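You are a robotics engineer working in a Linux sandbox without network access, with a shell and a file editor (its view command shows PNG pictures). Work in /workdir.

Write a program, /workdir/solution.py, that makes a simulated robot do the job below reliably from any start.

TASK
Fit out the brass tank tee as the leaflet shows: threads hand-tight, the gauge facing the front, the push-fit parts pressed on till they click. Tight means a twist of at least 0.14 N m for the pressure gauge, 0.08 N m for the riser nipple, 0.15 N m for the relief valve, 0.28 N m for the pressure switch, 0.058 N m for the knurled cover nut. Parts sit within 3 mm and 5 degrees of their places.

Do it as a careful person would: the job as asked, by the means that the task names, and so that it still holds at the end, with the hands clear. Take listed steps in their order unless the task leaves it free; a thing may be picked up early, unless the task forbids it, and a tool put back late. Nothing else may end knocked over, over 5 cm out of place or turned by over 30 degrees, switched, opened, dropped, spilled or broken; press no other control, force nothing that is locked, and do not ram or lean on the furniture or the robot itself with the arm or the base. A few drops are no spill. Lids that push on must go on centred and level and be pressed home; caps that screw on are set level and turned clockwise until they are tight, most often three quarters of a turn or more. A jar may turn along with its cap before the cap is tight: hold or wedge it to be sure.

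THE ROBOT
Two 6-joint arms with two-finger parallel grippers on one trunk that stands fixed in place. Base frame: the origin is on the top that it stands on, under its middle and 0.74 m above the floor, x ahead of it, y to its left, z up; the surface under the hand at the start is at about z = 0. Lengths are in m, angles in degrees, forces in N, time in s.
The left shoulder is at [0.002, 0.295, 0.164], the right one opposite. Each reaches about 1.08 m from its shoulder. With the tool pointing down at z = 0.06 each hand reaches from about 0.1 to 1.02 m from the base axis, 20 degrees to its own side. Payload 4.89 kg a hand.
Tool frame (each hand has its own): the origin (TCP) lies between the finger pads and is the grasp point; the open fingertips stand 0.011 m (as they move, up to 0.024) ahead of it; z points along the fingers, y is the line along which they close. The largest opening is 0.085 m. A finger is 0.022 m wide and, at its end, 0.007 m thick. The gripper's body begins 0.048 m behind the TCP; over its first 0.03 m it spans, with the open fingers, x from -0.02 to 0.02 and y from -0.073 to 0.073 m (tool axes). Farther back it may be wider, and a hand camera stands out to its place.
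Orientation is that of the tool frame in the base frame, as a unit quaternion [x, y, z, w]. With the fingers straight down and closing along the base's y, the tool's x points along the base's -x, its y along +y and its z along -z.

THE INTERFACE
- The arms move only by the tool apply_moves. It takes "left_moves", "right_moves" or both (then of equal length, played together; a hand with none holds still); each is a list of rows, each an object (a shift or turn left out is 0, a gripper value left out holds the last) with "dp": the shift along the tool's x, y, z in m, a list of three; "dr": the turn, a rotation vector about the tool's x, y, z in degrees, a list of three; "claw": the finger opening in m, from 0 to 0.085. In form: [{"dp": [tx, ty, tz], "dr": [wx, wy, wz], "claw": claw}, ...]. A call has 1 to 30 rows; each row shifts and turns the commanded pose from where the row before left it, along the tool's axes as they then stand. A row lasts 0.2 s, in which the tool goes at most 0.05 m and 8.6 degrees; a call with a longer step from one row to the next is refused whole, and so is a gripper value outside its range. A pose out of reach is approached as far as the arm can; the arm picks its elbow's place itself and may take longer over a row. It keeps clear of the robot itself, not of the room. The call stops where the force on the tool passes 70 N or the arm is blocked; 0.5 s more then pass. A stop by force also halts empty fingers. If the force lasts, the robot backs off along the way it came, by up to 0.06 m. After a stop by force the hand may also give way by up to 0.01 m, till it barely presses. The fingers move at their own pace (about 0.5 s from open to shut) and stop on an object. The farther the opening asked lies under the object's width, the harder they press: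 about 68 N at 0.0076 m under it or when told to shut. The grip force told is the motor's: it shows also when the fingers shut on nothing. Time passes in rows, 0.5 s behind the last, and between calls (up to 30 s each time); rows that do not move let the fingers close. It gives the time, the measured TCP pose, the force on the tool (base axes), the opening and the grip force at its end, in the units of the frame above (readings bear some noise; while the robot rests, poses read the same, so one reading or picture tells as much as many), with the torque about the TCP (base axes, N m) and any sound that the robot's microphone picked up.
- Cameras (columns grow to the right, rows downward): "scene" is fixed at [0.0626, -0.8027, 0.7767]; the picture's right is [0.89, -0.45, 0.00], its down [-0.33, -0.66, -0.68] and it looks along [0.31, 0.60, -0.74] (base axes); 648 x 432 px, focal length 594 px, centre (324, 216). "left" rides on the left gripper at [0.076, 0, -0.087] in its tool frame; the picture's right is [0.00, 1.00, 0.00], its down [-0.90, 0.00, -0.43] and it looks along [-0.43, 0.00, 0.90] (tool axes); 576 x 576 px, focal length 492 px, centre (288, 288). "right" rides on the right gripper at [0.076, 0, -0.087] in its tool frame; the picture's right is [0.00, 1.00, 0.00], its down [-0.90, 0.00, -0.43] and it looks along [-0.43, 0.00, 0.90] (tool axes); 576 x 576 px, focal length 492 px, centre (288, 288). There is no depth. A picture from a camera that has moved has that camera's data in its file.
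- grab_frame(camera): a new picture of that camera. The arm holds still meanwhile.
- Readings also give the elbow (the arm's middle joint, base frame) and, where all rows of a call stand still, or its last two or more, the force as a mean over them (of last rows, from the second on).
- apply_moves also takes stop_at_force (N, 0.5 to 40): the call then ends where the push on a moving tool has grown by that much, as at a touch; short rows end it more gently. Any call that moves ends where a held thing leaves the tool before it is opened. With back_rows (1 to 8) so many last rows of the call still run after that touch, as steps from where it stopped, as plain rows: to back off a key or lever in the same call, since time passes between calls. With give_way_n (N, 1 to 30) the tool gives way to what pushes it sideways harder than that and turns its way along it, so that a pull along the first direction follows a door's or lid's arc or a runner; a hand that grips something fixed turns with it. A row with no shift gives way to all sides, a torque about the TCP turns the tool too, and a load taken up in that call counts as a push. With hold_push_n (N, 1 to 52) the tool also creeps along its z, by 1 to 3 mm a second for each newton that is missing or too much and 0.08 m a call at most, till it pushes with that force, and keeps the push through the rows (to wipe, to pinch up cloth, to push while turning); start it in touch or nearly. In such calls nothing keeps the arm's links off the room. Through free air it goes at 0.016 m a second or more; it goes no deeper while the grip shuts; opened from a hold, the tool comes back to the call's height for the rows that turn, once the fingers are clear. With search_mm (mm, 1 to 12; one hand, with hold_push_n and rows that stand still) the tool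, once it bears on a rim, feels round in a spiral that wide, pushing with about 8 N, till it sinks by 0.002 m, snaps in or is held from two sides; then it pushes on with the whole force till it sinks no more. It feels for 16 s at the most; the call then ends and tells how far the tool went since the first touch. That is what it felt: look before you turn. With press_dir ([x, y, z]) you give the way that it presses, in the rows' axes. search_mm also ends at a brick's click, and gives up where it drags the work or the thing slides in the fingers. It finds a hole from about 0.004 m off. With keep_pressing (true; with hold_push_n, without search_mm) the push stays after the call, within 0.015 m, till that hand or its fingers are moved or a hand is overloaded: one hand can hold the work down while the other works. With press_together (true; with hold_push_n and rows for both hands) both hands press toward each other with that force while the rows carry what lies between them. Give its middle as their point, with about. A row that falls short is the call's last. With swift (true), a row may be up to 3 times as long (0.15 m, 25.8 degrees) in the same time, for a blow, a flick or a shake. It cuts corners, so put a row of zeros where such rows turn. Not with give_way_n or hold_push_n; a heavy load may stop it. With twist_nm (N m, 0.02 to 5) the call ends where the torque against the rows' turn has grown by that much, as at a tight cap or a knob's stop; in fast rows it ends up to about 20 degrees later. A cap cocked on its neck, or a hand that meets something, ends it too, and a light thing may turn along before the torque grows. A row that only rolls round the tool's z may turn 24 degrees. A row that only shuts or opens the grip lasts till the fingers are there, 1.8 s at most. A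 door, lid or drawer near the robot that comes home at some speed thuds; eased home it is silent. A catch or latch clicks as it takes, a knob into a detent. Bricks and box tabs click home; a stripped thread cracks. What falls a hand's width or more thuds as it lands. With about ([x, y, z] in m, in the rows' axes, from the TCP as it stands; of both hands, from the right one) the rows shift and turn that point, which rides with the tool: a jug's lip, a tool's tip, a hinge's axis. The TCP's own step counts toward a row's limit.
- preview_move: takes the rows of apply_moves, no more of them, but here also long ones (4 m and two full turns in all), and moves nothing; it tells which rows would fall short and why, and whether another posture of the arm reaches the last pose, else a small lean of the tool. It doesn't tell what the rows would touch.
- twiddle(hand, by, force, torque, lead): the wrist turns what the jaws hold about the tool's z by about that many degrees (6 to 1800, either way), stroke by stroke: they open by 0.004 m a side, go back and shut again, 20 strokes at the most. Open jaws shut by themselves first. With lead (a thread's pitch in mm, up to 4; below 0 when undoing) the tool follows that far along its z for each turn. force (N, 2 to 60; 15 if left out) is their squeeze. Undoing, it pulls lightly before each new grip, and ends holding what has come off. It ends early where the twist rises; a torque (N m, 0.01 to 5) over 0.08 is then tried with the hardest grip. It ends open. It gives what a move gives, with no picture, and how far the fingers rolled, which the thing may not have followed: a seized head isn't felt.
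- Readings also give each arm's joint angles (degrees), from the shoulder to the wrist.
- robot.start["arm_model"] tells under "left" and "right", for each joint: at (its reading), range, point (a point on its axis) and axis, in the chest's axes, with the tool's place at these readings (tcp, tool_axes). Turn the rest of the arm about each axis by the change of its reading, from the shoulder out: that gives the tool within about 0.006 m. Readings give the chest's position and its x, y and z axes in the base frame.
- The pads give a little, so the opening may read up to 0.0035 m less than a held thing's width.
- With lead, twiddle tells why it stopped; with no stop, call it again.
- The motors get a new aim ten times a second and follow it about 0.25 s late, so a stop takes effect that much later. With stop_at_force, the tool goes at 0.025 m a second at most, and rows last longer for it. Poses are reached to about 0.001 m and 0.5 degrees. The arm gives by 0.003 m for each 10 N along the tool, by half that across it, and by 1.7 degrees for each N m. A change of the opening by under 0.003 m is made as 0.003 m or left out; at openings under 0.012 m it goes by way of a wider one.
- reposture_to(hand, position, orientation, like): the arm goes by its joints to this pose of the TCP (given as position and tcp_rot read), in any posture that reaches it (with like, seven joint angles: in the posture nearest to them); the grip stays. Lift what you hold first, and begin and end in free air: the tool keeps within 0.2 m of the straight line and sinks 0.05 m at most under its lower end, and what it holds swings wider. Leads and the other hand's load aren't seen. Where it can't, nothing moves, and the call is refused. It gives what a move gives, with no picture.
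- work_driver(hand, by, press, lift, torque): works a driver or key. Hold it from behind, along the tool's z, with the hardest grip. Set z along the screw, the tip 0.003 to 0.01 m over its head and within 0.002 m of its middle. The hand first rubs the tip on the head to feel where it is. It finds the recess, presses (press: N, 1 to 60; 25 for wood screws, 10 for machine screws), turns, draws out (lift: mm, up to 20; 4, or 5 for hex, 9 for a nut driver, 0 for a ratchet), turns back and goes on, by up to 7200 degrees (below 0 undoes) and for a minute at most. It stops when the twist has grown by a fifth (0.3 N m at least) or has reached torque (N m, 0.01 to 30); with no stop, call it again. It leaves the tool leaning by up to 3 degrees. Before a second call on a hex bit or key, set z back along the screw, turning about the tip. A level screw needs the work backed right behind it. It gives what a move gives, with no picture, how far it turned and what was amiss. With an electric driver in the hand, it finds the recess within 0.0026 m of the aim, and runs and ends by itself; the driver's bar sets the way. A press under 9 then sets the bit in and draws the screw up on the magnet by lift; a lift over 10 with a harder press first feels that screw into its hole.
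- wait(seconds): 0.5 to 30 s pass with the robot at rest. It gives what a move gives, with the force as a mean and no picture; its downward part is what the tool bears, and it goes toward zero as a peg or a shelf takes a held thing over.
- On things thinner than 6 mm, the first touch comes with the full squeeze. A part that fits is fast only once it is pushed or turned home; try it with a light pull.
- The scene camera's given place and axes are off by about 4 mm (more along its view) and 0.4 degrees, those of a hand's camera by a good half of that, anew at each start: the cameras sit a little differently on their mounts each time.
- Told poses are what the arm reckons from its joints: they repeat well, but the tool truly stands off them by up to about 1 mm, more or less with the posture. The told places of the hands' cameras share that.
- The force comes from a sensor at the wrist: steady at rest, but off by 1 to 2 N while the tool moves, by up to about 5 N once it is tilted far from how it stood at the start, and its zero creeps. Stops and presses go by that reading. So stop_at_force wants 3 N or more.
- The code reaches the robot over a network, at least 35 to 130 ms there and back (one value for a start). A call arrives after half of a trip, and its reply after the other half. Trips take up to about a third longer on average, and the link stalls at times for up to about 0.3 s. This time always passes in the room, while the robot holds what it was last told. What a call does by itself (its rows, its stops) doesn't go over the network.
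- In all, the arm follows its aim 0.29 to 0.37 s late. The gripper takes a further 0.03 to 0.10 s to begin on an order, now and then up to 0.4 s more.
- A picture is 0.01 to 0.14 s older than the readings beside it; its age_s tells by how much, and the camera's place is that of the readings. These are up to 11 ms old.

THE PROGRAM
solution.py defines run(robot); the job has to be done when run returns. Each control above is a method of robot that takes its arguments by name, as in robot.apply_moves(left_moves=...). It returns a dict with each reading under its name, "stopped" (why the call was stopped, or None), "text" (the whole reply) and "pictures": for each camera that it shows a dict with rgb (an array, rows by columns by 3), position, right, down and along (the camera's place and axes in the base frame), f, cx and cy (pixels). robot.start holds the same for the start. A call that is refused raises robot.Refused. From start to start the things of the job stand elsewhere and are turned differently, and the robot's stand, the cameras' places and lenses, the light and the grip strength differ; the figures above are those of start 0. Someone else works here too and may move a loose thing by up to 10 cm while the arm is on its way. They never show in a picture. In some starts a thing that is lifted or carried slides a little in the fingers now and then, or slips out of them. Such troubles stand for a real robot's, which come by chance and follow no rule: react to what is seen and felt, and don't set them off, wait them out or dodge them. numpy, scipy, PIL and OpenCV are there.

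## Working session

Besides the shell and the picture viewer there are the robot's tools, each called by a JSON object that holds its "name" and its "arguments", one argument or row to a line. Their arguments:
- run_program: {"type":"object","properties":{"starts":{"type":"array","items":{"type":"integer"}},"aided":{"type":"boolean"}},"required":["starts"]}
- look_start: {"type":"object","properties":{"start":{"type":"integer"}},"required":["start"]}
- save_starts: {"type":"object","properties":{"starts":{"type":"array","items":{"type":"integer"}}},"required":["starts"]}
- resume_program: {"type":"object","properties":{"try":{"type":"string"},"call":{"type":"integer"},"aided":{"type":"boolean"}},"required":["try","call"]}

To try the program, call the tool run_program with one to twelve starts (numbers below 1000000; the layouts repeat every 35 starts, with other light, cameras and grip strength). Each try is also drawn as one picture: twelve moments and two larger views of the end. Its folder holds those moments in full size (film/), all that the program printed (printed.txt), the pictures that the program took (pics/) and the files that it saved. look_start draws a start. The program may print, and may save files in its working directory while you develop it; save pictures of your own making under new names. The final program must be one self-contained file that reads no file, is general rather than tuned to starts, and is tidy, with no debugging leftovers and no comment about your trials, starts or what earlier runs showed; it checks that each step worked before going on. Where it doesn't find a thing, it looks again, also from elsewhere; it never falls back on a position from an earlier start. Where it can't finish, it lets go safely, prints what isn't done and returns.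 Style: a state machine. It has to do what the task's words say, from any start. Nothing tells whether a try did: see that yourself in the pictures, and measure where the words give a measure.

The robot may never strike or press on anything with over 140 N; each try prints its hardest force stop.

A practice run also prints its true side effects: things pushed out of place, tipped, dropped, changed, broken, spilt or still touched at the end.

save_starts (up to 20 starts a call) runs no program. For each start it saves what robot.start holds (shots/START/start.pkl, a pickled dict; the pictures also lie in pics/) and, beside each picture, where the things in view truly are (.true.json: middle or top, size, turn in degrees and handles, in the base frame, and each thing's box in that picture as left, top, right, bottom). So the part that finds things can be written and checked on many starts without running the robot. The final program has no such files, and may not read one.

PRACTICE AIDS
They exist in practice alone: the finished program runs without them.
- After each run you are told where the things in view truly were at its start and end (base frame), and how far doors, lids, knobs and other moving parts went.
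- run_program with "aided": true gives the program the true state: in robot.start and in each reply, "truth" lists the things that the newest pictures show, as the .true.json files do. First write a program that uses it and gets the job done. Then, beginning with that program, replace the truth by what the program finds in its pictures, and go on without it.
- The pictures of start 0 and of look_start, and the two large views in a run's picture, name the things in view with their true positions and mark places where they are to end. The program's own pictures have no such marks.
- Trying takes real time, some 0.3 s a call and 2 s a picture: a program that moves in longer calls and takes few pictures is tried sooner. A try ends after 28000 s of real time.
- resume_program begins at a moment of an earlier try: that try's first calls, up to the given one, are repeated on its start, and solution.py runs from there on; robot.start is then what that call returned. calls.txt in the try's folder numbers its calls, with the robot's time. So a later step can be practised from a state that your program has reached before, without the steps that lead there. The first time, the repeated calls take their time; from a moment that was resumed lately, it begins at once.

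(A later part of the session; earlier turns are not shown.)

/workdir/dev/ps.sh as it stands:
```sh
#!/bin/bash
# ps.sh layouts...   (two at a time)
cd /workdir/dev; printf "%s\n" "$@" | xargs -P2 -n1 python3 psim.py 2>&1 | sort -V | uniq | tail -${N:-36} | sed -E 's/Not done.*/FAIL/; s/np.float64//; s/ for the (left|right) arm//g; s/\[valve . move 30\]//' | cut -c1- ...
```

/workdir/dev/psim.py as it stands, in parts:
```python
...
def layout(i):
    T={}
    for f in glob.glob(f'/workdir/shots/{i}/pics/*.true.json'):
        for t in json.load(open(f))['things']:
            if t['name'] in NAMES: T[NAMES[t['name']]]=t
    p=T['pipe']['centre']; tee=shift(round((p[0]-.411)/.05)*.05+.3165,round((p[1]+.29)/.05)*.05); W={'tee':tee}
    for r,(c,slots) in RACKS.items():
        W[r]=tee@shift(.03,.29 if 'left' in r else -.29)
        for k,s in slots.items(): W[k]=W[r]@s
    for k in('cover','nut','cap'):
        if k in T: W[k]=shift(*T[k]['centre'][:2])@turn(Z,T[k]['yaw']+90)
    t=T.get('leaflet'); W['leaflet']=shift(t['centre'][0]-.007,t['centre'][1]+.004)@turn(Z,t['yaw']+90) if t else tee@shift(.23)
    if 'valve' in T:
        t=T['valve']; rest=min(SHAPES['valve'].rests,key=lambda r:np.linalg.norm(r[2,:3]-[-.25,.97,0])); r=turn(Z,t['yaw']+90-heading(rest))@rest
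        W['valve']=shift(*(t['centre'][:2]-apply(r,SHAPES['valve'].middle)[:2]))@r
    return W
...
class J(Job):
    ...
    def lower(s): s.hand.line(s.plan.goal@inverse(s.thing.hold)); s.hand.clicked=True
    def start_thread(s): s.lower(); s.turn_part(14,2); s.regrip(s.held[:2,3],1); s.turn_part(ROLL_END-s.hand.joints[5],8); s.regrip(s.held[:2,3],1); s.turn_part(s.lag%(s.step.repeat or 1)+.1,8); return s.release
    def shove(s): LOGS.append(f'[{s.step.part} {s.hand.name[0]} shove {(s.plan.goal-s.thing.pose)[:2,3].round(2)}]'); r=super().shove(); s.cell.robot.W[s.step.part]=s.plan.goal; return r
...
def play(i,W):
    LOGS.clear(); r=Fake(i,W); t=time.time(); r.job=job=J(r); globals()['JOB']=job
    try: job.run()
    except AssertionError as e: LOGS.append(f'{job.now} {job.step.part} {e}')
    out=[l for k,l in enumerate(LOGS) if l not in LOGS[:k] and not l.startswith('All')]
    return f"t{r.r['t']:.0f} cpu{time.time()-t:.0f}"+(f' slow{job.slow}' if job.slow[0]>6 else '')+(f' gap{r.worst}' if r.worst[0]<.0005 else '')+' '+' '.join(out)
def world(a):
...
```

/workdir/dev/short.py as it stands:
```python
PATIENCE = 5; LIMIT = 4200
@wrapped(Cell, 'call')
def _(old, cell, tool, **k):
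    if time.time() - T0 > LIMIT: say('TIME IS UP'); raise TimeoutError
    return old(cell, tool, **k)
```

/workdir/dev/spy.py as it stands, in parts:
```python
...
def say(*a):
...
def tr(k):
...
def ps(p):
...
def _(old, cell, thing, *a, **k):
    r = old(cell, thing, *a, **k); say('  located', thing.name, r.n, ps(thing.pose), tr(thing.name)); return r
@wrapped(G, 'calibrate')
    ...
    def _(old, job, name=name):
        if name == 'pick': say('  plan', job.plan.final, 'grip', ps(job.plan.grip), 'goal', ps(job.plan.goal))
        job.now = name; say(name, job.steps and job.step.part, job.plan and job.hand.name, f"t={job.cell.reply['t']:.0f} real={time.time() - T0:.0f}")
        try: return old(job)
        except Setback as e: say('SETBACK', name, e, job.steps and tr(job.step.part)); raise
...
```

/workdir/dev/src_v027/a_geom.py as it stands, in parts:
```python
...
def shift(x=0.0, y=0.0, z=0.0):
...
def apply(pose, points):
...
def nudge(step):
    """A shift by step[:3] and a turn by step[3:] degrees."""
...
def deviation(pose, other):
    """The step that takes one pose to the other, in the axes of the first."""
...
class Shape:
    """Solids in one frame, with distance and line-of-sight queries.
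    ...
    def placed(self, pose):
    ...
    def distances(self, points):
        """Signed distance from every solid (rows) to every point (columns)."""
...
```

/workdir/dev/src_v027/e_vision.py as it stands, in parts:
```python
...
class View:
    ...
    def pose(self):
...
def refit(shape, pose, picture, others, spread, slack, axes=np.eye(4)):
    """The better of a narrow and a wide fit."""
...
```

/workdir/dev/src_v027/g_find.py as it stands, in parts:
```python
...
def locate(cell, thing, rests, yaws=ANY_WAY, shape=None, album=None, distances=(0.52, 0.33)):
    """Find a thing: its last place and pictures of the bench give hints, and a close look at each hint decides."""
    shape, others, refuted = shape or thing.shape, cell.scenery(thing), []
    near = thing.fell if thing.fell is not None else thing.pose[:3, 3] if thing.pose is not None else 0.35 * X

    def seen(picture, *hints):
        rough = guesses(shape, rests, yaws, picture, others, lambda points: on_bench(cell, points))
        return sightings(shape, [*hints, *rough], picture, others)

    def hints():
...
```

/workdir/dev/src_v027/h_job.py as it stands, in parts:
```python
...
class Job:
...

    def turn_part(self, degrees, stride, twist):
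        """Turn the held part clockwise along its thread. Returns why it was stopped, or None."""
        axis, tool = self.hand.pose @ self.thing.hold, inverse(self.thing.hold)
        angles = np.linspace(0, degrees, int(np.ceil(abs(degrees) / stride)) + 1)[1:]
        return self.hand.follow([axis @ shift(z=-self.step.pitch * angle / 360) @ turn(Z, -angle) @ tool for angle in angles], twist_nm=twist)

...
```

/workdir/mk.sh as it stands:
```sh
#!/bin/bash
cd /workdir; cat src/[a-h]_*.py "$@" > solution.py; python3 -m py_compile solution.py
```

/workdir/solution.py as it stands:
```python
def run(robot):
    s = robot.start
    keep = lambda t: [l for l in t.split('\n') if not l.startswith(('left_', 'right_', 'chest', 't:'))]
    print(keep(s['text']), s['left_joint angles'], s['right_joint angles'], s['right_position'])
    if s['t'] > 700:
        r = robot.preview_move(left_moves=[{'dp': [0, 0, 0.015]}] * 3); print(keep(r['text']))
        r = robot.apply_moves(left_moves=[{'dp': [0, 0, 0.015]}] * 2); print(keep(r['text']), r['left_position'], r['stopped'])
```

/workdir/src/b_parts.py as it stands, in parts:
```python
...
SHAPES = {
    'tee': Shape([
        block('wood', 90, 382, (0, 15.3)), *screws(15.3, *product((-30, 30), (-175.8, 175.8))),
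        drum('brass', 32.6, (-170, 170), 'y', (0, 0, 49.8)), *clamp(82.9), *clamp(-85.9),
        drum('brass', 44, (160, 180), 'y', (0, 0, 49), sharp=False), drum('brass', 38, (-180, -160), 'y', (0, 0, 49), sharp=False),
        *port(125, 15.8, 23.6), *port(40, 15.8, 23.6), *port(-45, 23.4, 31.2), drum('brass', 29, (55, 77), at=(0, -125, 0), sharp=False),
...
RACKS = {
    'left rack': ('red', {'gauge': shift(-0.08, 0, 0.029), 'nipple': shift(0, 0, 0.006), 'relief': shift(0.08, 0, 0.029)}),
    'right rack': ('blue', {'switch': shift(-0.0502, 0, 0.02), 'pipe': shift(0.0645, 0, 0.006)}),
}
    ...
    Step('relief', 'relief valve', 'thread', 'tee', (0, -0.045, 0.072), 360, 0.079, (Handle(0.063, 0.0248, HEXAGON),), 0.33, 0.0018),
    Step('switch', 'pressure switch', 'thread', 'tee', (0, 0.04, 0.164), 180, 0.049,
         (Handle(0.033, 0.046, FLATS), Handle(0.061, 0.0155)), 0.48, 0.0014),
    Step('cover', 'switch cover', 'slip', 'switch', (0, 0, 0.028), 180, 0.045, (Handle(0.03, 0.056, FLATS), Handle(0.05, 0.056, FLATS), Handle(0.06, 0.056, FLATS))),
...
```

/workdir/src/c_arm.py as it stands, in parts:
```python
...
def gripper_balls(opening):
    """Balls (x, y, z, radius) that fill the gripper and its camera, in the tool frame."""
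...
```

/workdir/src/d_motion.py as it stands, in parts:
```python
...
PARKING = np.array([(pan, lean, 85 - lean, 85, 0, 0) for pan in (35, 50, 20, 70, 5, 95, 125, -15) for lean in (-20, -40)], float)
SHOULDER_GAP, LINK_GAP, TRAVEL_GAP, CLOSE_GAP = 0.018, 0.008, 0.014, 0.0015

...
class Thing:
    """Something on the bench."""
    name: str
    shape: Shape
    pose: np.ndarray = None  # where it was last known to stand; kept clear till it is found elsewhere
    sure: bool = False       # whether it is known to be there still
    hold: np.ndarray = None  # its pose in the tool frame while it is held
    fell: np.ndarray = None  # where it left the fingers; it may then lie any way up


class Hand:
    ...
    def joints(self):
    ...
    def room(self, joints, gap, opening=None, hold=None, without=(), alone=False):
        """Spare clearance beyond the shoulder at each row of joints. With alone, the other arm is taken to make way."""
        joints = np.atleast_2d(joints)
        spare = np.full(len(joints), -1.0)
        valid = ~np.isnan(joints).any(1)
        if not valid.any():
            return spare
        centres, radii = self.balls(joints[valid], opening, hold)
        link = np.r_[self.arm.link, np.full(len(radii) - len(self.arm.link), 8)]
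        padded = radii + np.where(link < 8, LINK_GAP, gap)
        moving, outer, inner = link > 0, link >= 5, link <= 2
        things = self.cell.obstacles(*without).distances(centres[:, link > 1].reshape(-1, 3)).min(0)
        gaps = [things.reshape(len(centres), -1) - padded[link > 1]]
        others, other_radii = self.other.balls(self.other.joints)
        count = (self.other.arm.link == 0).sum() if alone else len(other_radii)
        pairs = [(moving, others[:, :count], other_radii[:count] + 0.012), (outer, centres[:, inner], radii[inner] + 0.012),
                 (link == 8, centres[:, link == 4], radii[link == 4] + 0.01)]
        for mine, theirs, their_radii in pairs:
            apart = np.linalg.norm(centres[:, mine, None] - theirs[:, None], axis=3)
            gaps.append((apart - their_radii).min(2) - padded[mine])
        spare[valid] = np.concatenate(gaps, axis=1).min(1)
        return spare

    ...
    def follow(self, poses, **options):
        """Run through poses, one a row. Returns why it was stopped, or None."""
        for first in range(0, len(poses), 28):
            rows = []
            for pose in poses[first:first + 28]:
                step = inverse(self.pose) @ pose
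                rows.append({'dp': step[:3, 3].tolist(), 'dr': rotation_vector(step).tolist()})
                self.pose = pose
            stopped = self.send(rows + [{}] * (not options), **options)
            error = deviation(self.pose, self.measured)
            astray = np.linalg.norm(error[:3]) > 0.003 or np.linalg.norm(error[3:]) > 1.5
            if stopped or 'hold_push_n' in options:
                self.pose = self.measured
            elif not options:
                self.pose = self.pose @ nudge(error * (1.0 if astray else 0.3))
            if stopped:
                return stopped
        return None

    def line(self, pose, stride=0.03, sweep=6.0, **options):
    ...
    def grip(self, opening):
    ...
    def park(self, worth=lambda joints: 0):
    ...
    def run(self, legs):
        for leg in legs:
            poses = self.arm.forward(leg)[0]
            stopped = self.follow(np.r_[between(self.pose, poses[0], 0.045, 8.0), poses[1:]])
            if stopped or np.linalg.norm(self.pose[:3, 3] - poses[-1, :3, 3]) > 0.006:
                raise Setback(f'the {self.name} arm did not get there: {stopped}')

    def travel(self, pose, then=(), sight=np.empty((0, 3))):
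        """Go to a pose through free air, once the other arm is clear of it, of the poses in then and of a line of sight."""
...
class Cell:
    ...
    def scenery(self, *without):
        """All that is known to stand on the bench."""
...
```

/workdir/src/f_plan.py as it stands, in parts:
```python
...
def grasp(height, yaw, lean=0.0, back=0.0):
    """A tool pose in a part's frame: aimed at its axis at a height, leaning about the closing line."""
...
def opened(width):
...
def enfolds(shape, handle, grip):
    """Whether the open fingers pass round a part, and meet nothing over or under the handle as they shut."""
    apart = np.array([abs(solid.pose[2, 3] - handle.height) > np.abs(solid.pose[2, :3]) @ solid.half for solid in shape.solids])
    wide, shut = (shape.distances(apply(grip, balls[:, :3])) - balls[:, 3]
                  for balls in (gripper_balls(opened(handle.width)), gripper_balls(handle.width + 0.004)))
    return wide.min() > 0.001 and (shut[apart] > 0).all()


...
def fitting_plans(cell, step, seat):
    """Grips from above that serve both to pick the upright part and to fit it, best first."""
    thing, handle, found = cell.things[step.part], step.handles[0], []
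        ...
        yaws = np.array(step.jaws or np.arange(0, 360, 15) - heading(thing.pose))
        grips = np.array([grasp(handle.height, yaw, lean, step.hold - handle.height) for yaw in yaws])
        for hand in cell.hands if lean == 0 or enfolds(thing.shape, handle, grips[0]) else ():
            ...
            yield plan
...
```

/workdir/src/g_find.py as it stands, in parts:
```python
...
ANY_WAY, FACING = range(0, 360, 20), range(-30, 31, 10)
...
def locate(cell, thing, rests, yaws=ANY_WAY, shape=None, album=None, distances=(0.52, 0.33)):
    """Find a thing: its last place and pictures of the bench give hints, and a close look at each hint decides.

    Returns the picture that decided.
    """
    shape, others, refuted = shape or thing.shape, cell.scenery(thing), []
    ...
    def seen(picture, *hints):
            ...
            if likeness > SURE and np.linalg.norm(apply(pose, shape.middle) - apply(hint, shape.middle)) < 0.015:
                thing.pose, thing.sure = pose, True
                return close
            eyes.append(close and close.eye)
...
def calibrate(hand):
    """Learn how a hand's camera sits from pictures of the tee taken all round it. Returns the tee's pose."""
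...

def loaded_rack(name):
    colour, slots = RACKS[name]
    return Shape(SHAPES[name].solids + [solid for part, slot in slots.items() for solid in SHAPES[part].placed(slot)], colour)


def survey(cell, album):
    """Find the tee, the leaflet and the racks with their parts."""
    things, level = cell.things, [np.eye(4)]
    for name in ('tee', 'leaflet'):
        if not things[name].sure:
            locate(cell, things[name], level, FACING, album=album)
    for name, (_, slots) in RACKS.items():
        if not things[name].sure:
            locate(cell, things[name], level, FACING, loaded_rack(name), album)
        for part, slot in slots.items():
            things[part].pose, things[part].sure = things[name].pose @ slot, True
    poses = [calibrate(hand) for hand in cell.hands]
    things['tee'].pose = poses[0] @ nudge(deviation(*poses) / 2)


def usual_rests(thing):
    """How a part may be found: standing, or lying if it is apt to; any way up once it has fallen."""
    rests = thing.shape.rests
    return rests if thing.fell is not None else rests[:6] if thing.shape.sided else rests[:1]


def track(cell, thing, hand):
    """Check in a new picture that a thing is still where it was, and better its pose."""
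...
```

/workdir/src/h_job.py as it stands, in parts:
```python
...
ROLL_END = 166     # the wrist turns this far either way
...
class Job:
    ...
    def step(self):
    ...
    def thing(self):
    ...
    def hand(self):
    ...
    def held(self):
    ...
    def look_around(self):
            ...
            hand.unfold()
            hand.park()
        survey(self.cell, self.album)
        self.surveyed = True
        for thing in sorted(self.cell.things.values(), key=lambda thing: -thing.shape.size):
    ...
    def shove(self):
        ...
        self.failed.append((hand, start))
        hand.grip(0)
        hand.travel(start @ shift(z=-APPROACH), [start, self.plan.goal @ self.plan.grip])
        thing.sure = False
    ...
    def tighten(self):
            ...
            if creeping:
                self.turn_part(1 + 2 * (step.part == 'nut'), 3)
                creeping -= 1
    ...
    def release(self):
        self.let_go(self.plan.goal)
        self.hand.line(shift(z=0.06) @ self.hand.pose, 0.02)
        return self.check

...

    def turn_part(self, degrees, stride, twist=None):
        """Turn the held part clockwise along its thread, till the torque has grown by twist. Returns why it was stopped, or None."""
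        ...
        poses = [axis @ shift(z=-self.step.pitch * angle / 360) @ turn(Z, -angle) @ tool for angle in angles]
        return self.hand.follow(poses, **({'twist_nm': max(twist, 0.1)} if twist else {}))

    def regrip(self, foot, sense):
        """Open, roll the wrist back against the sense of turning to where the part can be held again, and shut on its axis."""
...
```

```bash
cd /workdir; cp -r src dev/src_v030; python3 - <<'E'
import re
def sub(f,a,b,n=1):
    s=open(f).read(); assert s.count(a)>=1,(f,a); open(f,'w').write(s.replace(a,b) if n==0 else s.replace(a,b,n))
sub('src/b_parts.py',"180, 0.049,\n","180, 0.0515,\n")
sub('src/f_plan.py',"grips = np.array([grasp(handle.height, yaw, lean, step.hold - handle.height) for yaw in yaws])",
 "back = step.hold - handle.height + 0.008 * abs(np.sin(np.radians(lean)))\n        grips = np.array([grasp(handle.height, yaw, lean, back) for yaw in yaws])")
sub('src/f_plan.py',"""    wide, shut = (shape.distances(apply(grip, balls[:, :3])) - balls[:, 3]
                  for balls in (gripper_balls(opened(handle.width)), gripper_balls(handle.width + 0.004)))
""","""    wide, shut = (shape.distances(apply(tool, balls[:, :3])) - balls[:, 3]
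                  for tool, balls in ((grip, gripper_balls(opened(handle.width))), (shift(z=-0.004) @ grip, gripper_balls(handle.width + 0.004))))
""")
sub('src/d_motion.py',"other_radii[:count] + 0.012)","other_radii[:count] + 0.027)")
sub('src/d_motion.py',"""            if stopped or 'hold_push_n' in options:
""","""            if astray and 'out of reach' in self.cell.reply['text']:
                stopped = stopped or 'out of reach'
            if stopped or 'hold_push_n' in options:
""")
sub('src/d_motion.py',"""            if stopped or np.linalg.norm(self.pose[:3, 3] - poses[-1, :3, 3]) > 0.006:
                raise""","""            if not stopped and np.linalg.norm(self.pose[:3, 3] - poses[-1, :3, 3]) > 0.003:
                stopped = self.line(poses[-1])
            if stopped:
                raise""")
sub('src/h_job.py',"""        return self.hand.follow(poses, **({'twist_nm': max(twist, 0.1)} if twist else {}))""","""        return self.hand.follow(poses, twist_nm=max(twist, 0.1))""")
sub('src/h_job.py',"def turn_part(self, degrees, stride, twist=None):","def turn_part(self, degrees, stride, twist):")
sub('src/h_job.py',"self.turn_part(1 + 2 * (step.part == 'nut'), 3)","self.turn_part(1 + 2 * (step.part == 'nut'), 3, 1.0)")
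sub('src/h_job.py',"""        hand.grip(0)
        hand.travel(start""","""        hand.park()
        hand.grip(0)
        hand.travel(start""")
sub('src/h_job.py',"self.hand.line(shift(z=0.06) @ self.hand.pose, 0.02)\n        return self.check","self.hand.line(shift(z=0.075) @ self.hand.pose, 0.02)\n        return self.check")
sub('src/g_find.py',"""def loaded_rack(name):
    colour, slots = RACKS[name]
    return Shape(SHAPES[name].solids + [solid for part, slot in slots.items() for solid in SHAPES[part].placed(slot)], colour)


def survey(cell, album):
    \"\"\"Find the tee, the leaflet and the racks with their parts.\"\"\"
    things, level = cell.things, [np.eye(4)]
    for name in ('tee', 'leaflet'):
        if not things[name].sure:
            locate(cell, things[name], level, FACING, album=album)
    for name, (_, slots) in RACKS.items():
        if not things[name].sure:
            locate(cell, things[name], level, FACING, loaded_rack(name), album)
        for part, slot in slots.items():
            things[part].pose, things[part].sure = things[name].pose @ slot, True
    poses = [calibrate(hand) for hand in cell.hands]
    things['tee'].pose = poses[0] @ nudge(deviation(*poses) / 2)
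""","""def survey(cell, album):
    \"\"\"Find the tee, the leaflet and the racks, calibrate the cameras, and then place the racks' parts exactly.\"\"\"
    things, level = cell.things, [np.eye(4)]
    loaded = {name: Shape(SHAPES[name].solids + [solid for part, slot in slots.items() for solid in SHAPES[part].placed(slot)], colour)
              for name, (colour, slots) in RACKS.items()}

    def stock(name):
        for part, slot in RACKS[name][1].items():
            things[part].pose, things[part].sure = things[name].pose @ slot, True

    for name in ('tee', 'leaflet', *RACKS):
        if not things[name].sure:
            locate(cell, things[name], level, FACING, loaded.get(name), album)
        if name in RACKS:
            stock(name)
    poses = [calibrate(hand) for hand in cell.hands]
    things['tee'].pose = poses[0] @ nudge(deviation(*poses) / 2)
    for name, (_, slots) in RACKS.items():
        rack, others = things[name], cell.scenery(things[name], *map(things.get, slots))
        rack.pose = refit(loaded[name], rack.pose, rack.seen, others, UPRIGHT, 0.008)
        stock(name)
""")
sub('src/g_find.py',"""    \"\"\"Find a thing: its last place and pictures of the bench give hints, and a close look at each hint decides.

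    Returns the picture that decided.
    \"\"\"""","""    \"\"\"Find a thing: its last place and pictures of the bench give hints, and a close look at each hint decides.\"\"\"""")
sub('src/g_find.py',"""                thing.pose, thing.sure = pose, True
                return close""","""                thing.pose, thing.sure, thing.seen = pose, True, close
                return""")
sub('src/d_motion.py',"""    fell: np.ndarray = None  # where it left the fingers; it may then lie any way up
""","""    fell: np.ndarray = None  # where it left the fingers; it may then lie any way up
    seen: object = None      # the picture in which it was found
""")
sub('dev/spy.py',"r = old(cell, thing, *a, **k); say('  located', thing.name, r.n, ps(thing.pose), tr(thing.name)); return r","old(cell, thing, *a, **k); say('  located', thing.name, thing.seen.n, ps(thing.pose), tr(thing.name))")
sub('dev/spy.py',"""        job.now = name; say(name, job.steps and job.step.part, job.plan and job.hand.name, f"t={job.cell.reply['t']:.0f} real={time.time() - T0:.0f}")""",
"""        job.now = name; say(name, job.steps and job.step.part, job.plan and job.hand.name, f"t={job.cell.reply['t']:.0f} real={time.time() - T0:.0f}",
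                            f'lag{job.lag:.1f} h{job.height * 1000:.1f} w{job.hand.opening:.4f}' if job.plan and job.steps and job.thing.hold is not None else '')""")
sub('dev/psim.py',"s.turn_part(14,2); s.regrip(s.held[:2,3],1); s.turn_part(ROLL_END-s.hand.joints[5],8); s.regrip(s.held[:2,3],1); s.turn_part(s.lag%(s.step.repeat or 1)+.1,8)","s.turn_part(14,2,1); s.regrip(s.held[:2,3],1); s.turn_part(ROLL_END-s.hand.joints[5],8,1); s.regrip(s.held[:2,3],1); s.turn_part(s.lag%(s.step.repeat or 1)+.1,8,1)")
E
cd dev; time ./ps.sh $(seq 0 34)
```

```text
0 t437 cpu11 gap((-0.0), 'press', 'cap', 'right', 44, [0.32, -0.33, 0.25])  [cap r 10]
1 t457 cpu13 gap((0.0), 'press', 'cap', 'left', 44, [0.32, -0.18, 0.25]) [valve l move 0]  [cap l 10]
2 t500 cpu20 gap((0.0), 'press', 'cap', 'right', 44, [0.27, -0.22, 0.25]) [cover r 20] [valve l move 0] 
3 t461 cpu18 slow(7, 'carry') gap((-0.0), 'press', 'cap', 'right', 44, [0.27, -0.22, 0.25]) 
4 t493 cpu21 gap((0.0), 'press', 'cap', 'right', 44, [0.32, -0.27, 0.25]) [cover r shove [-0.03  0.1 ]] [valve l move 20] 
5 t471 cpu20 slow(8, 'pick') gap((0.0), 'press', 'cap', 'right', 44, [0.27, -0.32, 0.25]) [switch r 10] [nut r 30]  [valve r 10]
6 t471 cpu12 gap((-0.0), 'press', 'cap', 'right', 44, [0.32, -0.32, 0.25]) [cover l 30] [nut r 10] [valve r move 10] 
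7 t439 cpu11 gap((-0.0363), 'look_around', 'gauge', 'left', 39, [0.64, 0.23, 0.55]) [valve l move 0] 
8 t446 cpu18 gap((0.0), 'press', 'cap', 'right', 44, [0.27, -0.22, 0.25]) [nut r 20] 
9 t460 cpu12 gap((-0.0013), 'pick', 'cap', 'right', 46, [0.08, 0.03, 0.09])  [cap r 20]
10 t445 cpu11 gap((-0.0), 'press', 'cap', 'right', 44, [0.32, -0.27, 0.25]) 
11 t420 cpu9 gap((-0.0327), 'look_around', 'gauge', 'left', 39, [0.6, 0.16, 0.56]) 
12 t456 cpu13 gap((-0.0), 'press', 'cap', 'left', 44, [0.32, -0.23, 0.25]) [valve l move 10] 
13 t456 cpu12 gap((0.0), 'press', 'cap', 'right', 44, [0.32, -0.27, 0.25]) [nut r 10] [valve l move 20] 
14 t464 cpu14 gap((-0.0), 'press', 'cap', 'right', 44, [0.27, -0.32, 0.25]) [switch r 10] [cover r 20] [valve l move 0] 
15 t419 cpu9 gap((0.0), 'press', 'cap', 'left', 44, [0.32, -0.18, 0.25]) 
16 t444 cpu10 gap((-0.0), 'press', 'cap', 'right', 44, [0.32, -0.27, 0.25]) [valve l move 0] 
17 t476 cpu14 gap((-0.0366), 'look_around', 'gauge', 'right', 38, [0.6, -0.3, 0.59]) [cover r move 20] [valve l move 0] 
18 t433 cpu9 gap((0.0), 'press', 'cap', 'right', 44, [0.27, -0.32, 0.25]) [switch r 10] [nut r 10] [valve l move 20] 
19 t458 cpu12 gap((-0.0), 'press', 'cap', 'right', 44, [0.32, -0.27, 0.25]) 
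20 t463 cpu19 gap((0.0), 'press', 'cap', 'right', 44, [0.27, -0.22, 0.25]) [valve r move 50]
21 t441 cpu10 gap((-0.0321), 'look_around', 'gauge', 'left', 38, [0.6, 0.38, 0.57]) 
22 t455 cpu10 gap((-0.0404), 'look_around', 'gauge', 'right', 39, [0.66, -0.36, 0.55]) [nut r 20] [valve l move 0] 
23 t440 cpu10 gap((0.0), 'press', 'cap', 'right', 44, [0.32, -0.22, 0.25]) [nut r 10]  [cap r 10]
24 t452 cpu11 gap((-0.0), 'press', 'cap', 'right', 44, [0.32, -0.27, 0.25]) [cover r 10] [nut r 20] [valve l move 10]  [cap r 20]
25 t456 cpu16 slow(7, 'carry') gap((0.0), 'press', 'cap', 'right', 44, [0.32, -0.17, 0.25]) [nut r 30] [valve l move 0] 
26 t462 cpu18 gap((0.0), 'press', 'cap', 'right', 44, [0.27, -0.22, 0.25]) [cover r 10]  [cap r 10]
27 t455 cpu24 slow(8, 'pick') gap((0.0), 'press', 'cap', 'right', 44, [0.32, -0.32, 0.25]) [nut r 10] nut/pick: no free way  [cap r 10]
28 t492 cpu33 slow(10, 'carry') gap((-0.0028), 'look_around', 'gauge', 'left', 38, [0.57, 0.21, 0.55]) [cover l 10] [valve l move 0] 
29 t455 cpu15 gap((-0.0123), 'look_around', 'gauge', 'right', 38, [0.58, -0.52, 0.55]) [valve l shove [-0.05 -0.09]] 
30 t488 cpu16 gap((0.0), 'press', 'cap', 'right', 44, [0.27, -0.22, 0.25]) [cover r 10] [nut r 10] [valve l move 0]  [cap r 10]
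31 t452 cpu16 gap((-0.0), 'press', 'cap', 'right', 44, [0.27, -0.22, 0.25]) 
32 t429 cpu10 gap((-0.0), 'press', 'cap', 'right', 44, [0.32, -0.27, 0.25]) 
33 t329 cpu39 slow(13, 'finish') nut/pick: no free way nut/carry: no free way FAIL
34 t431 cpu12 gap((-0.0), 'press', 'cap', 'left', 44, [0.32, -0.18, 0.25]) 
real	4m43.779s
user	8m27.368s
sys	0m19.894s
```

```bash
cd /workdir; python3 - <<'E'
def sub(f,a,b,n=1):
    s=open(f).read(); assert s.count(a)>=1,(f,a); open(f,'w').write(s.replace(a,b) if n==0 else s.replace(a,b,n))
sub('src/d_motion.py',"""        pairs = [(moving, others[:, :count], other_radii[:count] + 0.012), (outer, centres[:, inner], radii[inner] + 0.012),
                 (link == 8, centres[:, link == 4], radii[link == 4] + 0.01)]
        for mine, theirs, their_radii in pairs:
            apart = np.linalg.norm(centres[:, mine, None] - theirs[:, None], axis=3)
            gaps.append((apart - their_radii).min(2) - padded[mine])
""","""        pairs = [(moving, radii + ARMS_GAP, others[:, :count], other_radii[:count]), (outer, padded + 0.012, centres[:, inner], radii[inner]),
                 (link == 8, padded + 0.01, centres[:, link == 4], radii[link == 4])]
        for mine, my_radii, theirs, their_radii in pairs:
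            apart = np.linalg.norm(centres[:, mine, None] - theirs[:, None], axis=3)
            gaps.append((apart - their_radii).min(2) - my_radii[mine])
""")
sub('src/d_motion.py',"SHOULDER_GAP, LINK_GAP, TRAVEL_GAP, CLOSE_GAP = 0.018, 0.008, 0.014, 0.0015","ARMS_GAP, SHOULDER_GAP, LINK_GAP, TRAVEL_GAP, CLOSE_GAP = 0.028, 0.018, 0.008, 0.014, 0.0015")
sub('dev/psim.py',"if r.worst[0]<.0005","if r.worst[0]<-.0005 and r.worst[1]!='look_around'")
E
cd dev; ./ps.sh 33 27 4 28; python3 t4.py 33 2>&1 | tail -3; sed -n 1,30p t4.py
```

```text
4 t493 cpu19 gap((0.0), 'press', 'cap', 'right', 44, [0.32, -0.27, 0.25]) [cover r shove [-0.03  0.1 ]] [valve l move 20] 
27 t455 cpu23 slow(8, 'pick') gap((0.0), 'press', 'cap', 'right', 44, [0.32, -0.32, 0.25]) [nut r 10] nut/pick: no free way  [cap r 10]
28 t492 cpu33 slow(10, 'carry') gap((-0.0028), 'look_around', 'gauge', 'left', 38, [0.57, 0.21, 0.55]) [cover l 10] [valve l move 0] 
33 t329 cpu37 slow(12, 'finish') nut/pick: no free way nut/carry: no free way FAIL
import sys; A=sys.argv[1:]
from psim import *
import cv2
ims=[]
for a in A:
    i,W=world(a); seen=layout(i); S=230; im=np.full((int(.95*S),int(1.6*S),3),255,np.uint8)
    px=lambda P:np.c_[(.8-P[:,1])*S,(.8-P[:,0])*S].astype(np.int32)
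    for s in ROOM[4:]: cv2.fillConvexPoly(im,cv2.convexHull(px(Shape([s]).corners)),(90,90,90))
    for k,p in W.items():
        col={'cover':(0,0,255),'nut':(255,0,0),'cap':(0,170,0),'valve':(255,0,255),'leaflet':(200,200,200)}.get(k,(200,160,90) if 'rack' in k or k=='tee' else (60,60,60))
        cv2.fillConvexPoly(im,cv2.convexHull(px(apply(p,SHAPES[k].corners))),col)
    cv2.putText(im,a+' '+' '.join(k for k in W if k not in seen),(2,12),0,.45,(0,0,0)); cv2.rectangle(im,(0,0),im.shape[1::-1],(0,0,0),2); ims.append(im)
save(ims,4)Traceback (most recent call last):
  File "<stdin>", line 3, in <module>
  File "<stdin>", line 2, in sub
AssertionError: ('src/d_motion.py', '        pairs = [(moving, others[:, :count], other_radii[:count] + 0.012), (outer, centres[:, inner], radii[inner] + 0.012),\n                 (link == 8, centres[:, link == 4], radii[link == 4] + 0.01)]\n        for mine, theirs, their_radii in pairs:\n            apart = np.linalg.norm(centres[:, mine, None] - theirs[:, None], axis=3)\n            gaps.append((apart - their_radii).min(2) - padded[mine])\n')
```

```bash
cd /workdir; grep -n "pairs = " -A5 src/d_motion.py; diff dev/src_v030/d_motion.py src/d_motion.py; diff dev/src_v030/h_job.py src/h_job.py | head -40;  diff dev/src_v030/f_plan.py src/f_plan.py | head
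```

```text
88:        pairs = [(moving, others[:, :count], other_radii[:count] + 0.027), (outer, centres[:, inner], radii[inner] + 0.012),
89-                 (link == 8, centres[:, link == 4], radii[link == 4] + 0.01)]
90-        for mine, theirs, their_radii in pairs:
91-            apart = np.linalg.norm(centres[:, mine, None] - theirs[:, None], axis=3)
92-            gaps.append((apart - their_radii).min(2) - padded[mine])
93-        spare[valid] = np.concatenate(gaps, axis=1).min(1)
26a27
>     seen: object = None      # the picture in which it was found
87c88
<         pairs = [(moving, others[:, :count], other_radii[:count] + 0.012), (outer, centres[:, inner], radii[inner] + 0.012),
---
>         pairs = [(moving, others[:, :count], other_radii[:count] + 0.027), (outer, centres[:, inner], radii[inner] + 0.012),
120a122,123
>             if astray and 'out of reach' in self.cell.reply['text']:
>                 stopped = stopped or 'out of reach'
219c222,224
<             if stopped or np.linalg.norm(self.pose[:3, 3] - poses[-1, :3, 3]) > 0.006:
---
>             if not stopped and np.linalg.norm(self.pose[:3, 3] - poses[-1, :3, 3]) > 0.003:
>                 stopped = self.line(poses[-1])
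>             if stopped:
117a118
>         hand.park()
188c189
<                 self.turn_part(1 + 2 * (step.part == 'nut'), 3)
---
>                 self.turn_part(1 + 2 * (step.part == 'nut'), 3, 1.0)
229c230
<         self.hand.line(shift(z=0.06) @ self.hand.pose, 0.02)
---
>         self.hand.line(shift(z=0.075) @ self.hand.pose, 0.02)
300c301
<     def turn_part(self, degrees, stride, twist=None):
---
>     def turn_part(self, degrees, stride, twist):
305c306
<         return self.hand.follow(poses, **({'twist_nm': max(twist, 0.1)} if twist else {}))
---
>         return self.hand.follow(poses, twist_nm=max(twist, 0.1))
30,31c30,31
<     wide, shut = (shape.distances(apply(grip, balls[:, :3])) - balls[:, 3]
<                   for balls in (gripper_balls(opened(handle.width)), gripper_balls(handle.width + 0.004)))
---
>     wide, shut = (shape.distances(apply(tool, balls[:, :3])) - balls[:, 3]
>                   for tool, balls in ((grip, gripper_balls(opened(handle.width))), (shift(z=-0.004) @ grip, gripper_balls(handle.width + 0.004))))
57c57,58
<         grips = np.array([grasp(handle.height, yaw, lean, step.hold - handle.height) for yaw in yaws])
---
>         back = step.hold - handle.height + 0.008 * abs(np.sin(np.radians(lean)))
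```

```bash
cd /workdir; cat > dev/ed.py <<'E'
def sub(f,a,b,n=1):
    f='/workdir/'+(f if '/' in f else __import__('glob').glob(f'/workdir/src/{f}_*.py')[0][9:])
    s=open(f).read(); assert s.count(a)>=1,(f,a[:80]); open(f,'w').write(s.replace(a,b) if n==0 else s.replace(a,b,n))
E
cd dev; python3 - <<'E'
from ed import sub
sub('d',"""        pairs = [(moving, others[:, :count], other_radii[:count] + 0.027), (outer, centres[:, inner], radii[inner] + 0.012),
                 (link == 8, centres[:, link == 4], radii[link == 4] + 0.01)]
        for mine, theirs, their_radii in pairs:
            apart = np.linalg.norm(centres[:, mine, None] - theirs[:, None], axis=3)
            gaps.append((apart - their_radii).min(2) - padded[mine])
""","""        pairs = [(moving, radii + ARMS_GAP, others[:, :count], other_radii[:count]), (outer, padded + 0.012, centres[:, inner], radii[inner]),
                 (link == 8, padded + 0.01, centres[:, link == 4], radii[link == 4])]
        for mine, my_radii, theirs, their_radii in pairs:
            apart = np.linalg.norm(centres[:, mine, None] - theirs[:, None], axis=3)
            gaps.append((apart - their_radii).min(2) - my_radii[mine])
""")
sub('d',"SHOULDER_GAP, LINK_GAP, TRAVEL_GAP, CLOSE_GAP = 0.018, 0.008, 0.014, 0.0015","ARMS_GAP, SHOULDER_GAP, LINK_GAP, TRAVEL_GAP, CLOSE_GAP = 0.028, 0.018, 0.008, 0.014, 0.0015")
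sub('dev/psim.py',"if r.worst[0]<.0005","if r.worst[0]<-.0005 and r.worst[1]!='look_around'")
E
./ps.sh 33 27 4 28; python3 t4.py 33 27 5 4
```

```text
4 t493 cpu20 [cover r shove [-0.03  0.1 ]] [valve l move 20] 
27 t457 cpu14 [nut r 10]  [cap r 10]
28 t462 cpu12 [valve l move 0] 
33 t453 cpu14 nut/pick: no free way [valve l move 0] 
```

View /workdir/viz/m.png

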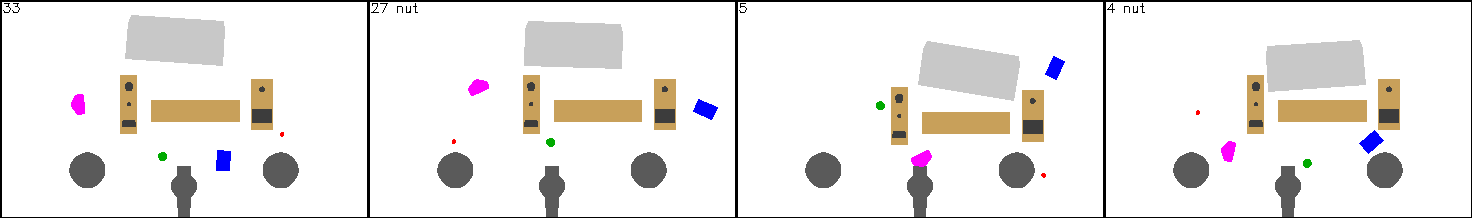

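```bash
cd /workdir; sed -n '/SETBACK carry the cover slipped/,$p' runs/030_start48/log.txt | cut -c1-190 | head -40; cd dev; python3 off2.py 360 4 030_start48 118:cover:f 119:cover:f 120:cover:f 121:cover:f 122:cover 123:cover 124:cover 125:cover
```

```text
SETBACK carry the cover slipped out of the fingers true [0.403, -0.646, 0.03] y-149 t171 z0.0
recover cover right t=1236 real=1230
find cover right t=1237 real=1231
    see cover 117 ['0.24 [ 358 -647]', '0.23 [ 410 -653]', '0.22 [ 385 -654]'] 2.1s
    see cover 118 ['0.76 [ 381 -611]', '0.68 [ 409 -660]', '0.66 [ 386 -659]'] 0.9s
    see cover 119 ['0.45 [ 381 -610]', '0.42 [ 411 -656]', '0.40 [ 385 -616]'] 2.5s
  located cover 119 [ 380.8 -610.2   42.7] y12.8 up[-0.    1.    0.01] true [0.404, -0.646, 0.026] y-146 t180 z0.0
choose_grip cover None t=1250 real=1249
  plan False grip [ 0.   1.5 31.3] y-90.0 up[-0.77  0.   -0.64] goal [ 365.7 -699.9   -0. ] y-90.0 up[0. 0. 1.]
pick cover right t=1250 real=1249
    fit 120 L0.00 s0.14 [ 0.3 -0.2  0. ] [-0.2  0.6 -1.4] [ 381.  -610.3   42.7] y-27.9 up[-0.02  1.    0.01] true [0.404, -0.646, 0.026] y-146 t180 z0.0
SETBACK pick the cover is no longer where it was true [0.404, -0.646, 0.026] y-146 t180 z0.0
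recover cover right t=1256 real=1255
find cover right t=1260 real=1257
    see cover 121 ['0.46 [ 387 -614]', '0.45 [ 383 -617]', '0.45 [ 383 -617]'] 2.3s
  located cover 121 [ 386.9 -614.5   38.2] y-0.6 up[-0.13  0.97  0.18] true [0.404, -0.646, 0.026] y-146 t180 z0.0
choose_grip cover None t=1262 real=1262
  plan False grip [ 0.   1.5 31.3] y-90.0 up[-0.77  0.   -0.64] goal [ 465.7 -700.    -0. ] y30.0 up[0. 0. 1.]
pick cover right t=1262 real=1262
    fit 122 L0.13 s0.23 [-2.1 -1.8 -0.7] [-5.1  4.2  1.1] [ 384.8 -616.3   37.5] y-12.3 up[-0.24  0.95  0.21] true [0.404, -0.646, 0.026] y-146 t180 z0.0
SETBACK pick the cover is no longer where it was true [0.404, -0.646, 0.026] y-146 t180 z0.0
recover cover right t=1268 real=1267
find cover right t=1272 real=1269
    see cover 123 ['0.53 [ 387 -615]', '0.46 [ 384 -617]', '0.45 [ 384 -610]'] 2.0s
  located cover 123 [ 387.3 -615.1   38.3] y-3.8 up[-0.14  0.97  0.18] true [0.404, -0.646, 0.026] y-146 t180 z0.0
choose_grip cover None t=1274 real=1274
  plan False grip [ 0.   1.5 51.3] y-90.0 up[-0.77  0.   -0.64] goal [ 365.8 -649.9   -0. ] y-90.0 up[0. 0. 1.]
pick cover right t=1274 real=1274
    fit 124 L0.12 s0.22 [-1.3 -2.7 -1.2] [-6.   3.3  1.3] [ 386.  -617.8   37.1] y-11.0 up[-0.25  0.94  0.23] true [0.404, -0.646, 0.026] y-146 t180 z0.0
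SETBACK pick the cover is no longer where it was true [0.404, -0.646, 0.026] y-146 t180 z0.0
recover cover right t=1279 real=1279
find cover right t=1283 real=1281
    see cover 125 ['0.55 [ 384 -618]', '0.54 [ 387 -615]', '0.51 [ 382 -615]'] 2.1s
  located cover 125 [ 384.2 -617.9   38.2] y-6.1 up[-0.16  0.97  0.19] true [0.404, -0.646, 0.026] y-146 t180 z0.0
choose_grip cover None t=1285 real=1286
  plan False grip [ 0.   1.5 61.3] y-90.0 up[-0.77  0.   -0.64] goal [ 465.7 -650.    -0. ] y30.0 up[0. 0. 1.]
pick cover right t=1285 real=1286
    fit 126 L0.06 s0.14 [ 0.2 -0.4 -0. ] [ 0.  -0.2 -0.2] [ 384.4 -618.2   38.1] y-5.6 up[-0.16  0.97  0.19] true [0.404, -0.646, 0.026] y-146 t180 z0.0
SETBACK pick the cover is no longer where it was true [0.404, -0.646, 0.026] y-146 t180 z0.0
recover cover right t=1290 real=1291
```

View /workdir/viz/m.png

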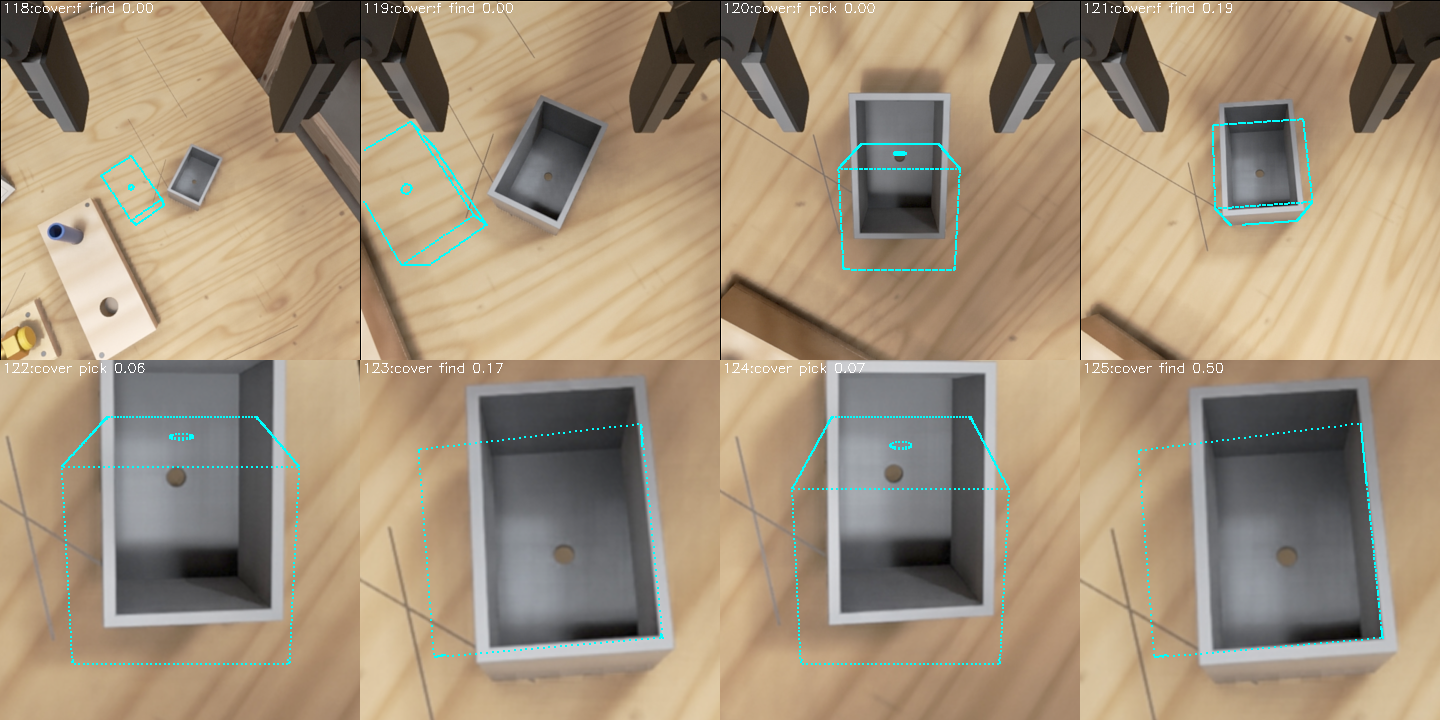

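```bash
cd /workdir; ./mk.sh dev/spy.py dev/short.py
```

```text
(no output)
```

{"name": "run_program", "arguments": {
  "starts": [40,68,49,39],
  "aided": true
}}

```text
start 40: the program ran to its end; ended at 3077 s after 1241 calls; force stops 0; side effects: none; picture: runs/035_start40/film.png
truly, at the start (base frame, m): switch cover middle [0.504, -0.587, 0.026], turned 156.0 degrees; pressure gauge middle [0.216, 0.09, 0.067], turned -90.0 degrees; relief valve middle [0.373, 0.09, 0.067], turned -90.0 degrees; riser nipple middle [0.296, 0.09, 0.057], turned -90.0 degrees; push-fit ball valve middle [0.111, -0.007, 0.019], turned -155.0 degrees; blue pipe stub middle [0.361, -0.49, 0.061], turned -90.0 degrees; push-fit end cap middle [0.34, 0.173, 0.016], turned 136.0 degrees; leaflet middle [0.499, -0.219, 0.133], turned -99.0 degrees
truly, at the end (base frame, m): switch cover middle [0.266, -0.16, 0.218], turned -85.0 degrees; pressure gauge middle [0.267, -0.075, 0.11], turned -90.0 degrees; relief valve middle [0.263, -0.245, 0.109], turned -90.0 degrees; riser nipple middle [0.266, -0.16, 0.122], turned -136.0 degrees; pressure switch middle [0.266, -0.16, 0.208], turned -84.0 degrees; knurled cover nut middle [0.266, -0.16, 0.252], turned -88.0 degrees; push-fit ball valve middle [0.258, -0.325, 0.124], turned -90.0 degrees; blue pipe stub middle [0.361, -0.49, 0.061], turned -90.0 degrees; push-fit end cap middle [0.34, 0.173, 0.016], turned 136.0 degrees; leaflet middle [0.499, -0.219, 0.133], turned -99.0 degrees
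blue pipe: the pipe is no longer where it was
blue pipe: the pipe was not found
blue pipe: the pipe was not found
blue pipe: the pipe was not found
blue pipe: the pipe was not found
Not done: blue pipe, end cap

start 68: the program ran to its end; ended at 1294 s after 547 calls; force stops 0; side effects: none; picture: runs/035_start68/film.png
truly, at the start (base frame, m): switch cover middle [0.101, -0.171, 0.026], turned 178.0 degrees; pressure gauge middle [0.267, 0.24, 0.067], turned -90.0 degrees; riser nipple middle [0.346, 0.24, 0.057], turned -90.0 degrees; pressure switch middle [0.296, -0.34, 0.064], turned -90.0 degrees; push-fit ball valve middle [0.346, 0.454, 0.019], turned 95.0 degrees; blue pipe stub middle [0.411, -0.34, 0.061], turned -90.0 degrees; leaflet middle [0.632, 0.032, 0.133], turned -94.0 degrees
truly, at the end (base frame, m): switch cover middle [0.317, -0.01, 0.218], turned -85.0 degrees; pressure gauge middle [0.317, 0.075, 0.11], turned -90.0 degrees; push-fit ball valve middle [0.308, -0.175, 0.124], turned -90.0 degrees; blue pipe stub middle [0.316, -0.175, 0.195], turned -45.0 degrees; push-fit end cap middle [0.316, -0.175, 0.241], turned 92.0 degrees
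knurled cover nut: no free way for the left arm
knurled cover nut: the fingers met something
ball valve: the right arm did not get there: out of reach
All parts are fitted.

start 49: the program ran to its end; ended at 1237 s after 525 calls; force stops 0; side effects: none; picture: runs/035_start49/film.png
truly, at the start (base frame, m): switch cover middle [0.139, -0.632, 0.026], turned -166.0 degrees; pressure gauge middle [0.217, 0.09, 0.067], turned -90.0 degrees; relief valve middle [0.373, 0.09, 0.067], turned -90.0 degrees; riser nipple middle [0.296, 0.09, 0.057], turned -90.0 degrees; knurled cover nut middle [0.382, -0.575, 0.008], turned 179.0 degrees; push-fit ball valve middle [0.345, -0.069, 0.019], turned 170.0 degrees; blue pipe stub middle [0.361, -0.49, 0.061], turned -90.0 degrees; push-fit end cap middle [0.168, -0.182, 0.016], turned -165.0 degrees; leaflet middle [0.575, -0.293, 0.133], turned -90.0 degrees
truly, at the end (base frame, m): switch cover middle [0.266, -0.16, 0.218], turned 90.0 degrees; pressure gauge middle [0.267, -0.075, 0.11], turned -90.0 degrees; relief valve middle [0.263, -0.245, 0.109], turned -90.0 degrees; riser nipple middle [0.266, -0.16, 0.122], turned -142.0 degrees; pressure switch middle [0.266, -0.16, 0.208], turned -90.0 degrees; knurled cover nut middle [0.266, -0.16, 0.252], turned -79.0 degrees; push-fit ball valve middle [0.258, -0.325, 0.124], turned -90.0 degrees; blue pipe stub middle [0.266, -0.325, 0.195], turned -45.0 degrees; push-fit end cap middle [0.266, -0.325, 0.241], turned 127.0 degrees; leaflet middle [0.575, -0.293, 0.133], turned -90.0 degrees
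ball valve: the fingers met something
All parts are fitted.

start 39: the program ran to its end; ended at 1333 s after 563 calls; force stops 0; side effects: none; picture: runs/035_start39/film.png
truly, at the start (base frame, m): switch cover middle [0.182, -0.363, 0.026], turned 130.0 degrees; pressure gauge middle [0.267, 0.14, 0.067], turned -90.0 degrees; relief valve middle [0.423, 0.14, 0.067], turned -90.0 degrees; riser nipple middle [0.346, 0.14, 0.057], turned -90.0 degrees; pressure switch middle [0.296, -0.44, 0.064], turned -90.0 degrees; push-fit ball valve middle [0.141, 0.256, 0.019], turned 77.0 degrees; blue pipe stub middle [0.411, -0.44, 0.061], turned -90.0 degrees; push-fit end cap middle [0.09, -0.083, 0.016], turned 59.0 degrees; leaflet middle [0.518, -0.123, 0.133], turned -86.0 degrees
truly, at the end (base frame, m): switch cover middle [0.316, -0.11, 0.218], turned 91.0 degrees; pressure gauge middle [0.317, -0.025, 0.11], turned -90.0 degrees; relief valve middle [0.313, -0.195, 0.109], turned -90.0 degrees; riser nipple middle [0.316, -0.11, 0.122], turned -134.0 degrees; pressure switch middle [0.316, -0.11, 0.208], turned 90.0 degrees; knurled cover nut middle [0.316, -0.11, 0.252], turned 48.0 degrees; push-fit ball valve middle [0.369, 0.345, 0.041], turned 30.0 degrees; blue pipe stub middle [0.411, -0.44, 0.061], turned -90.0 degrees; push-fit end cap middle [0.09, -0.083, 0.016], turned 59.0 degrees
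pressure gauge: it does not sit right in the fingers
switch cover: the fingers met something
switch cover: the fingers met something
ball valve: the valve slipped out of the fingers
ball valve: the valve slipped out of the fingers
ball valve: the fingers met something
Not done: ball valve, blue pipe, end cap
```

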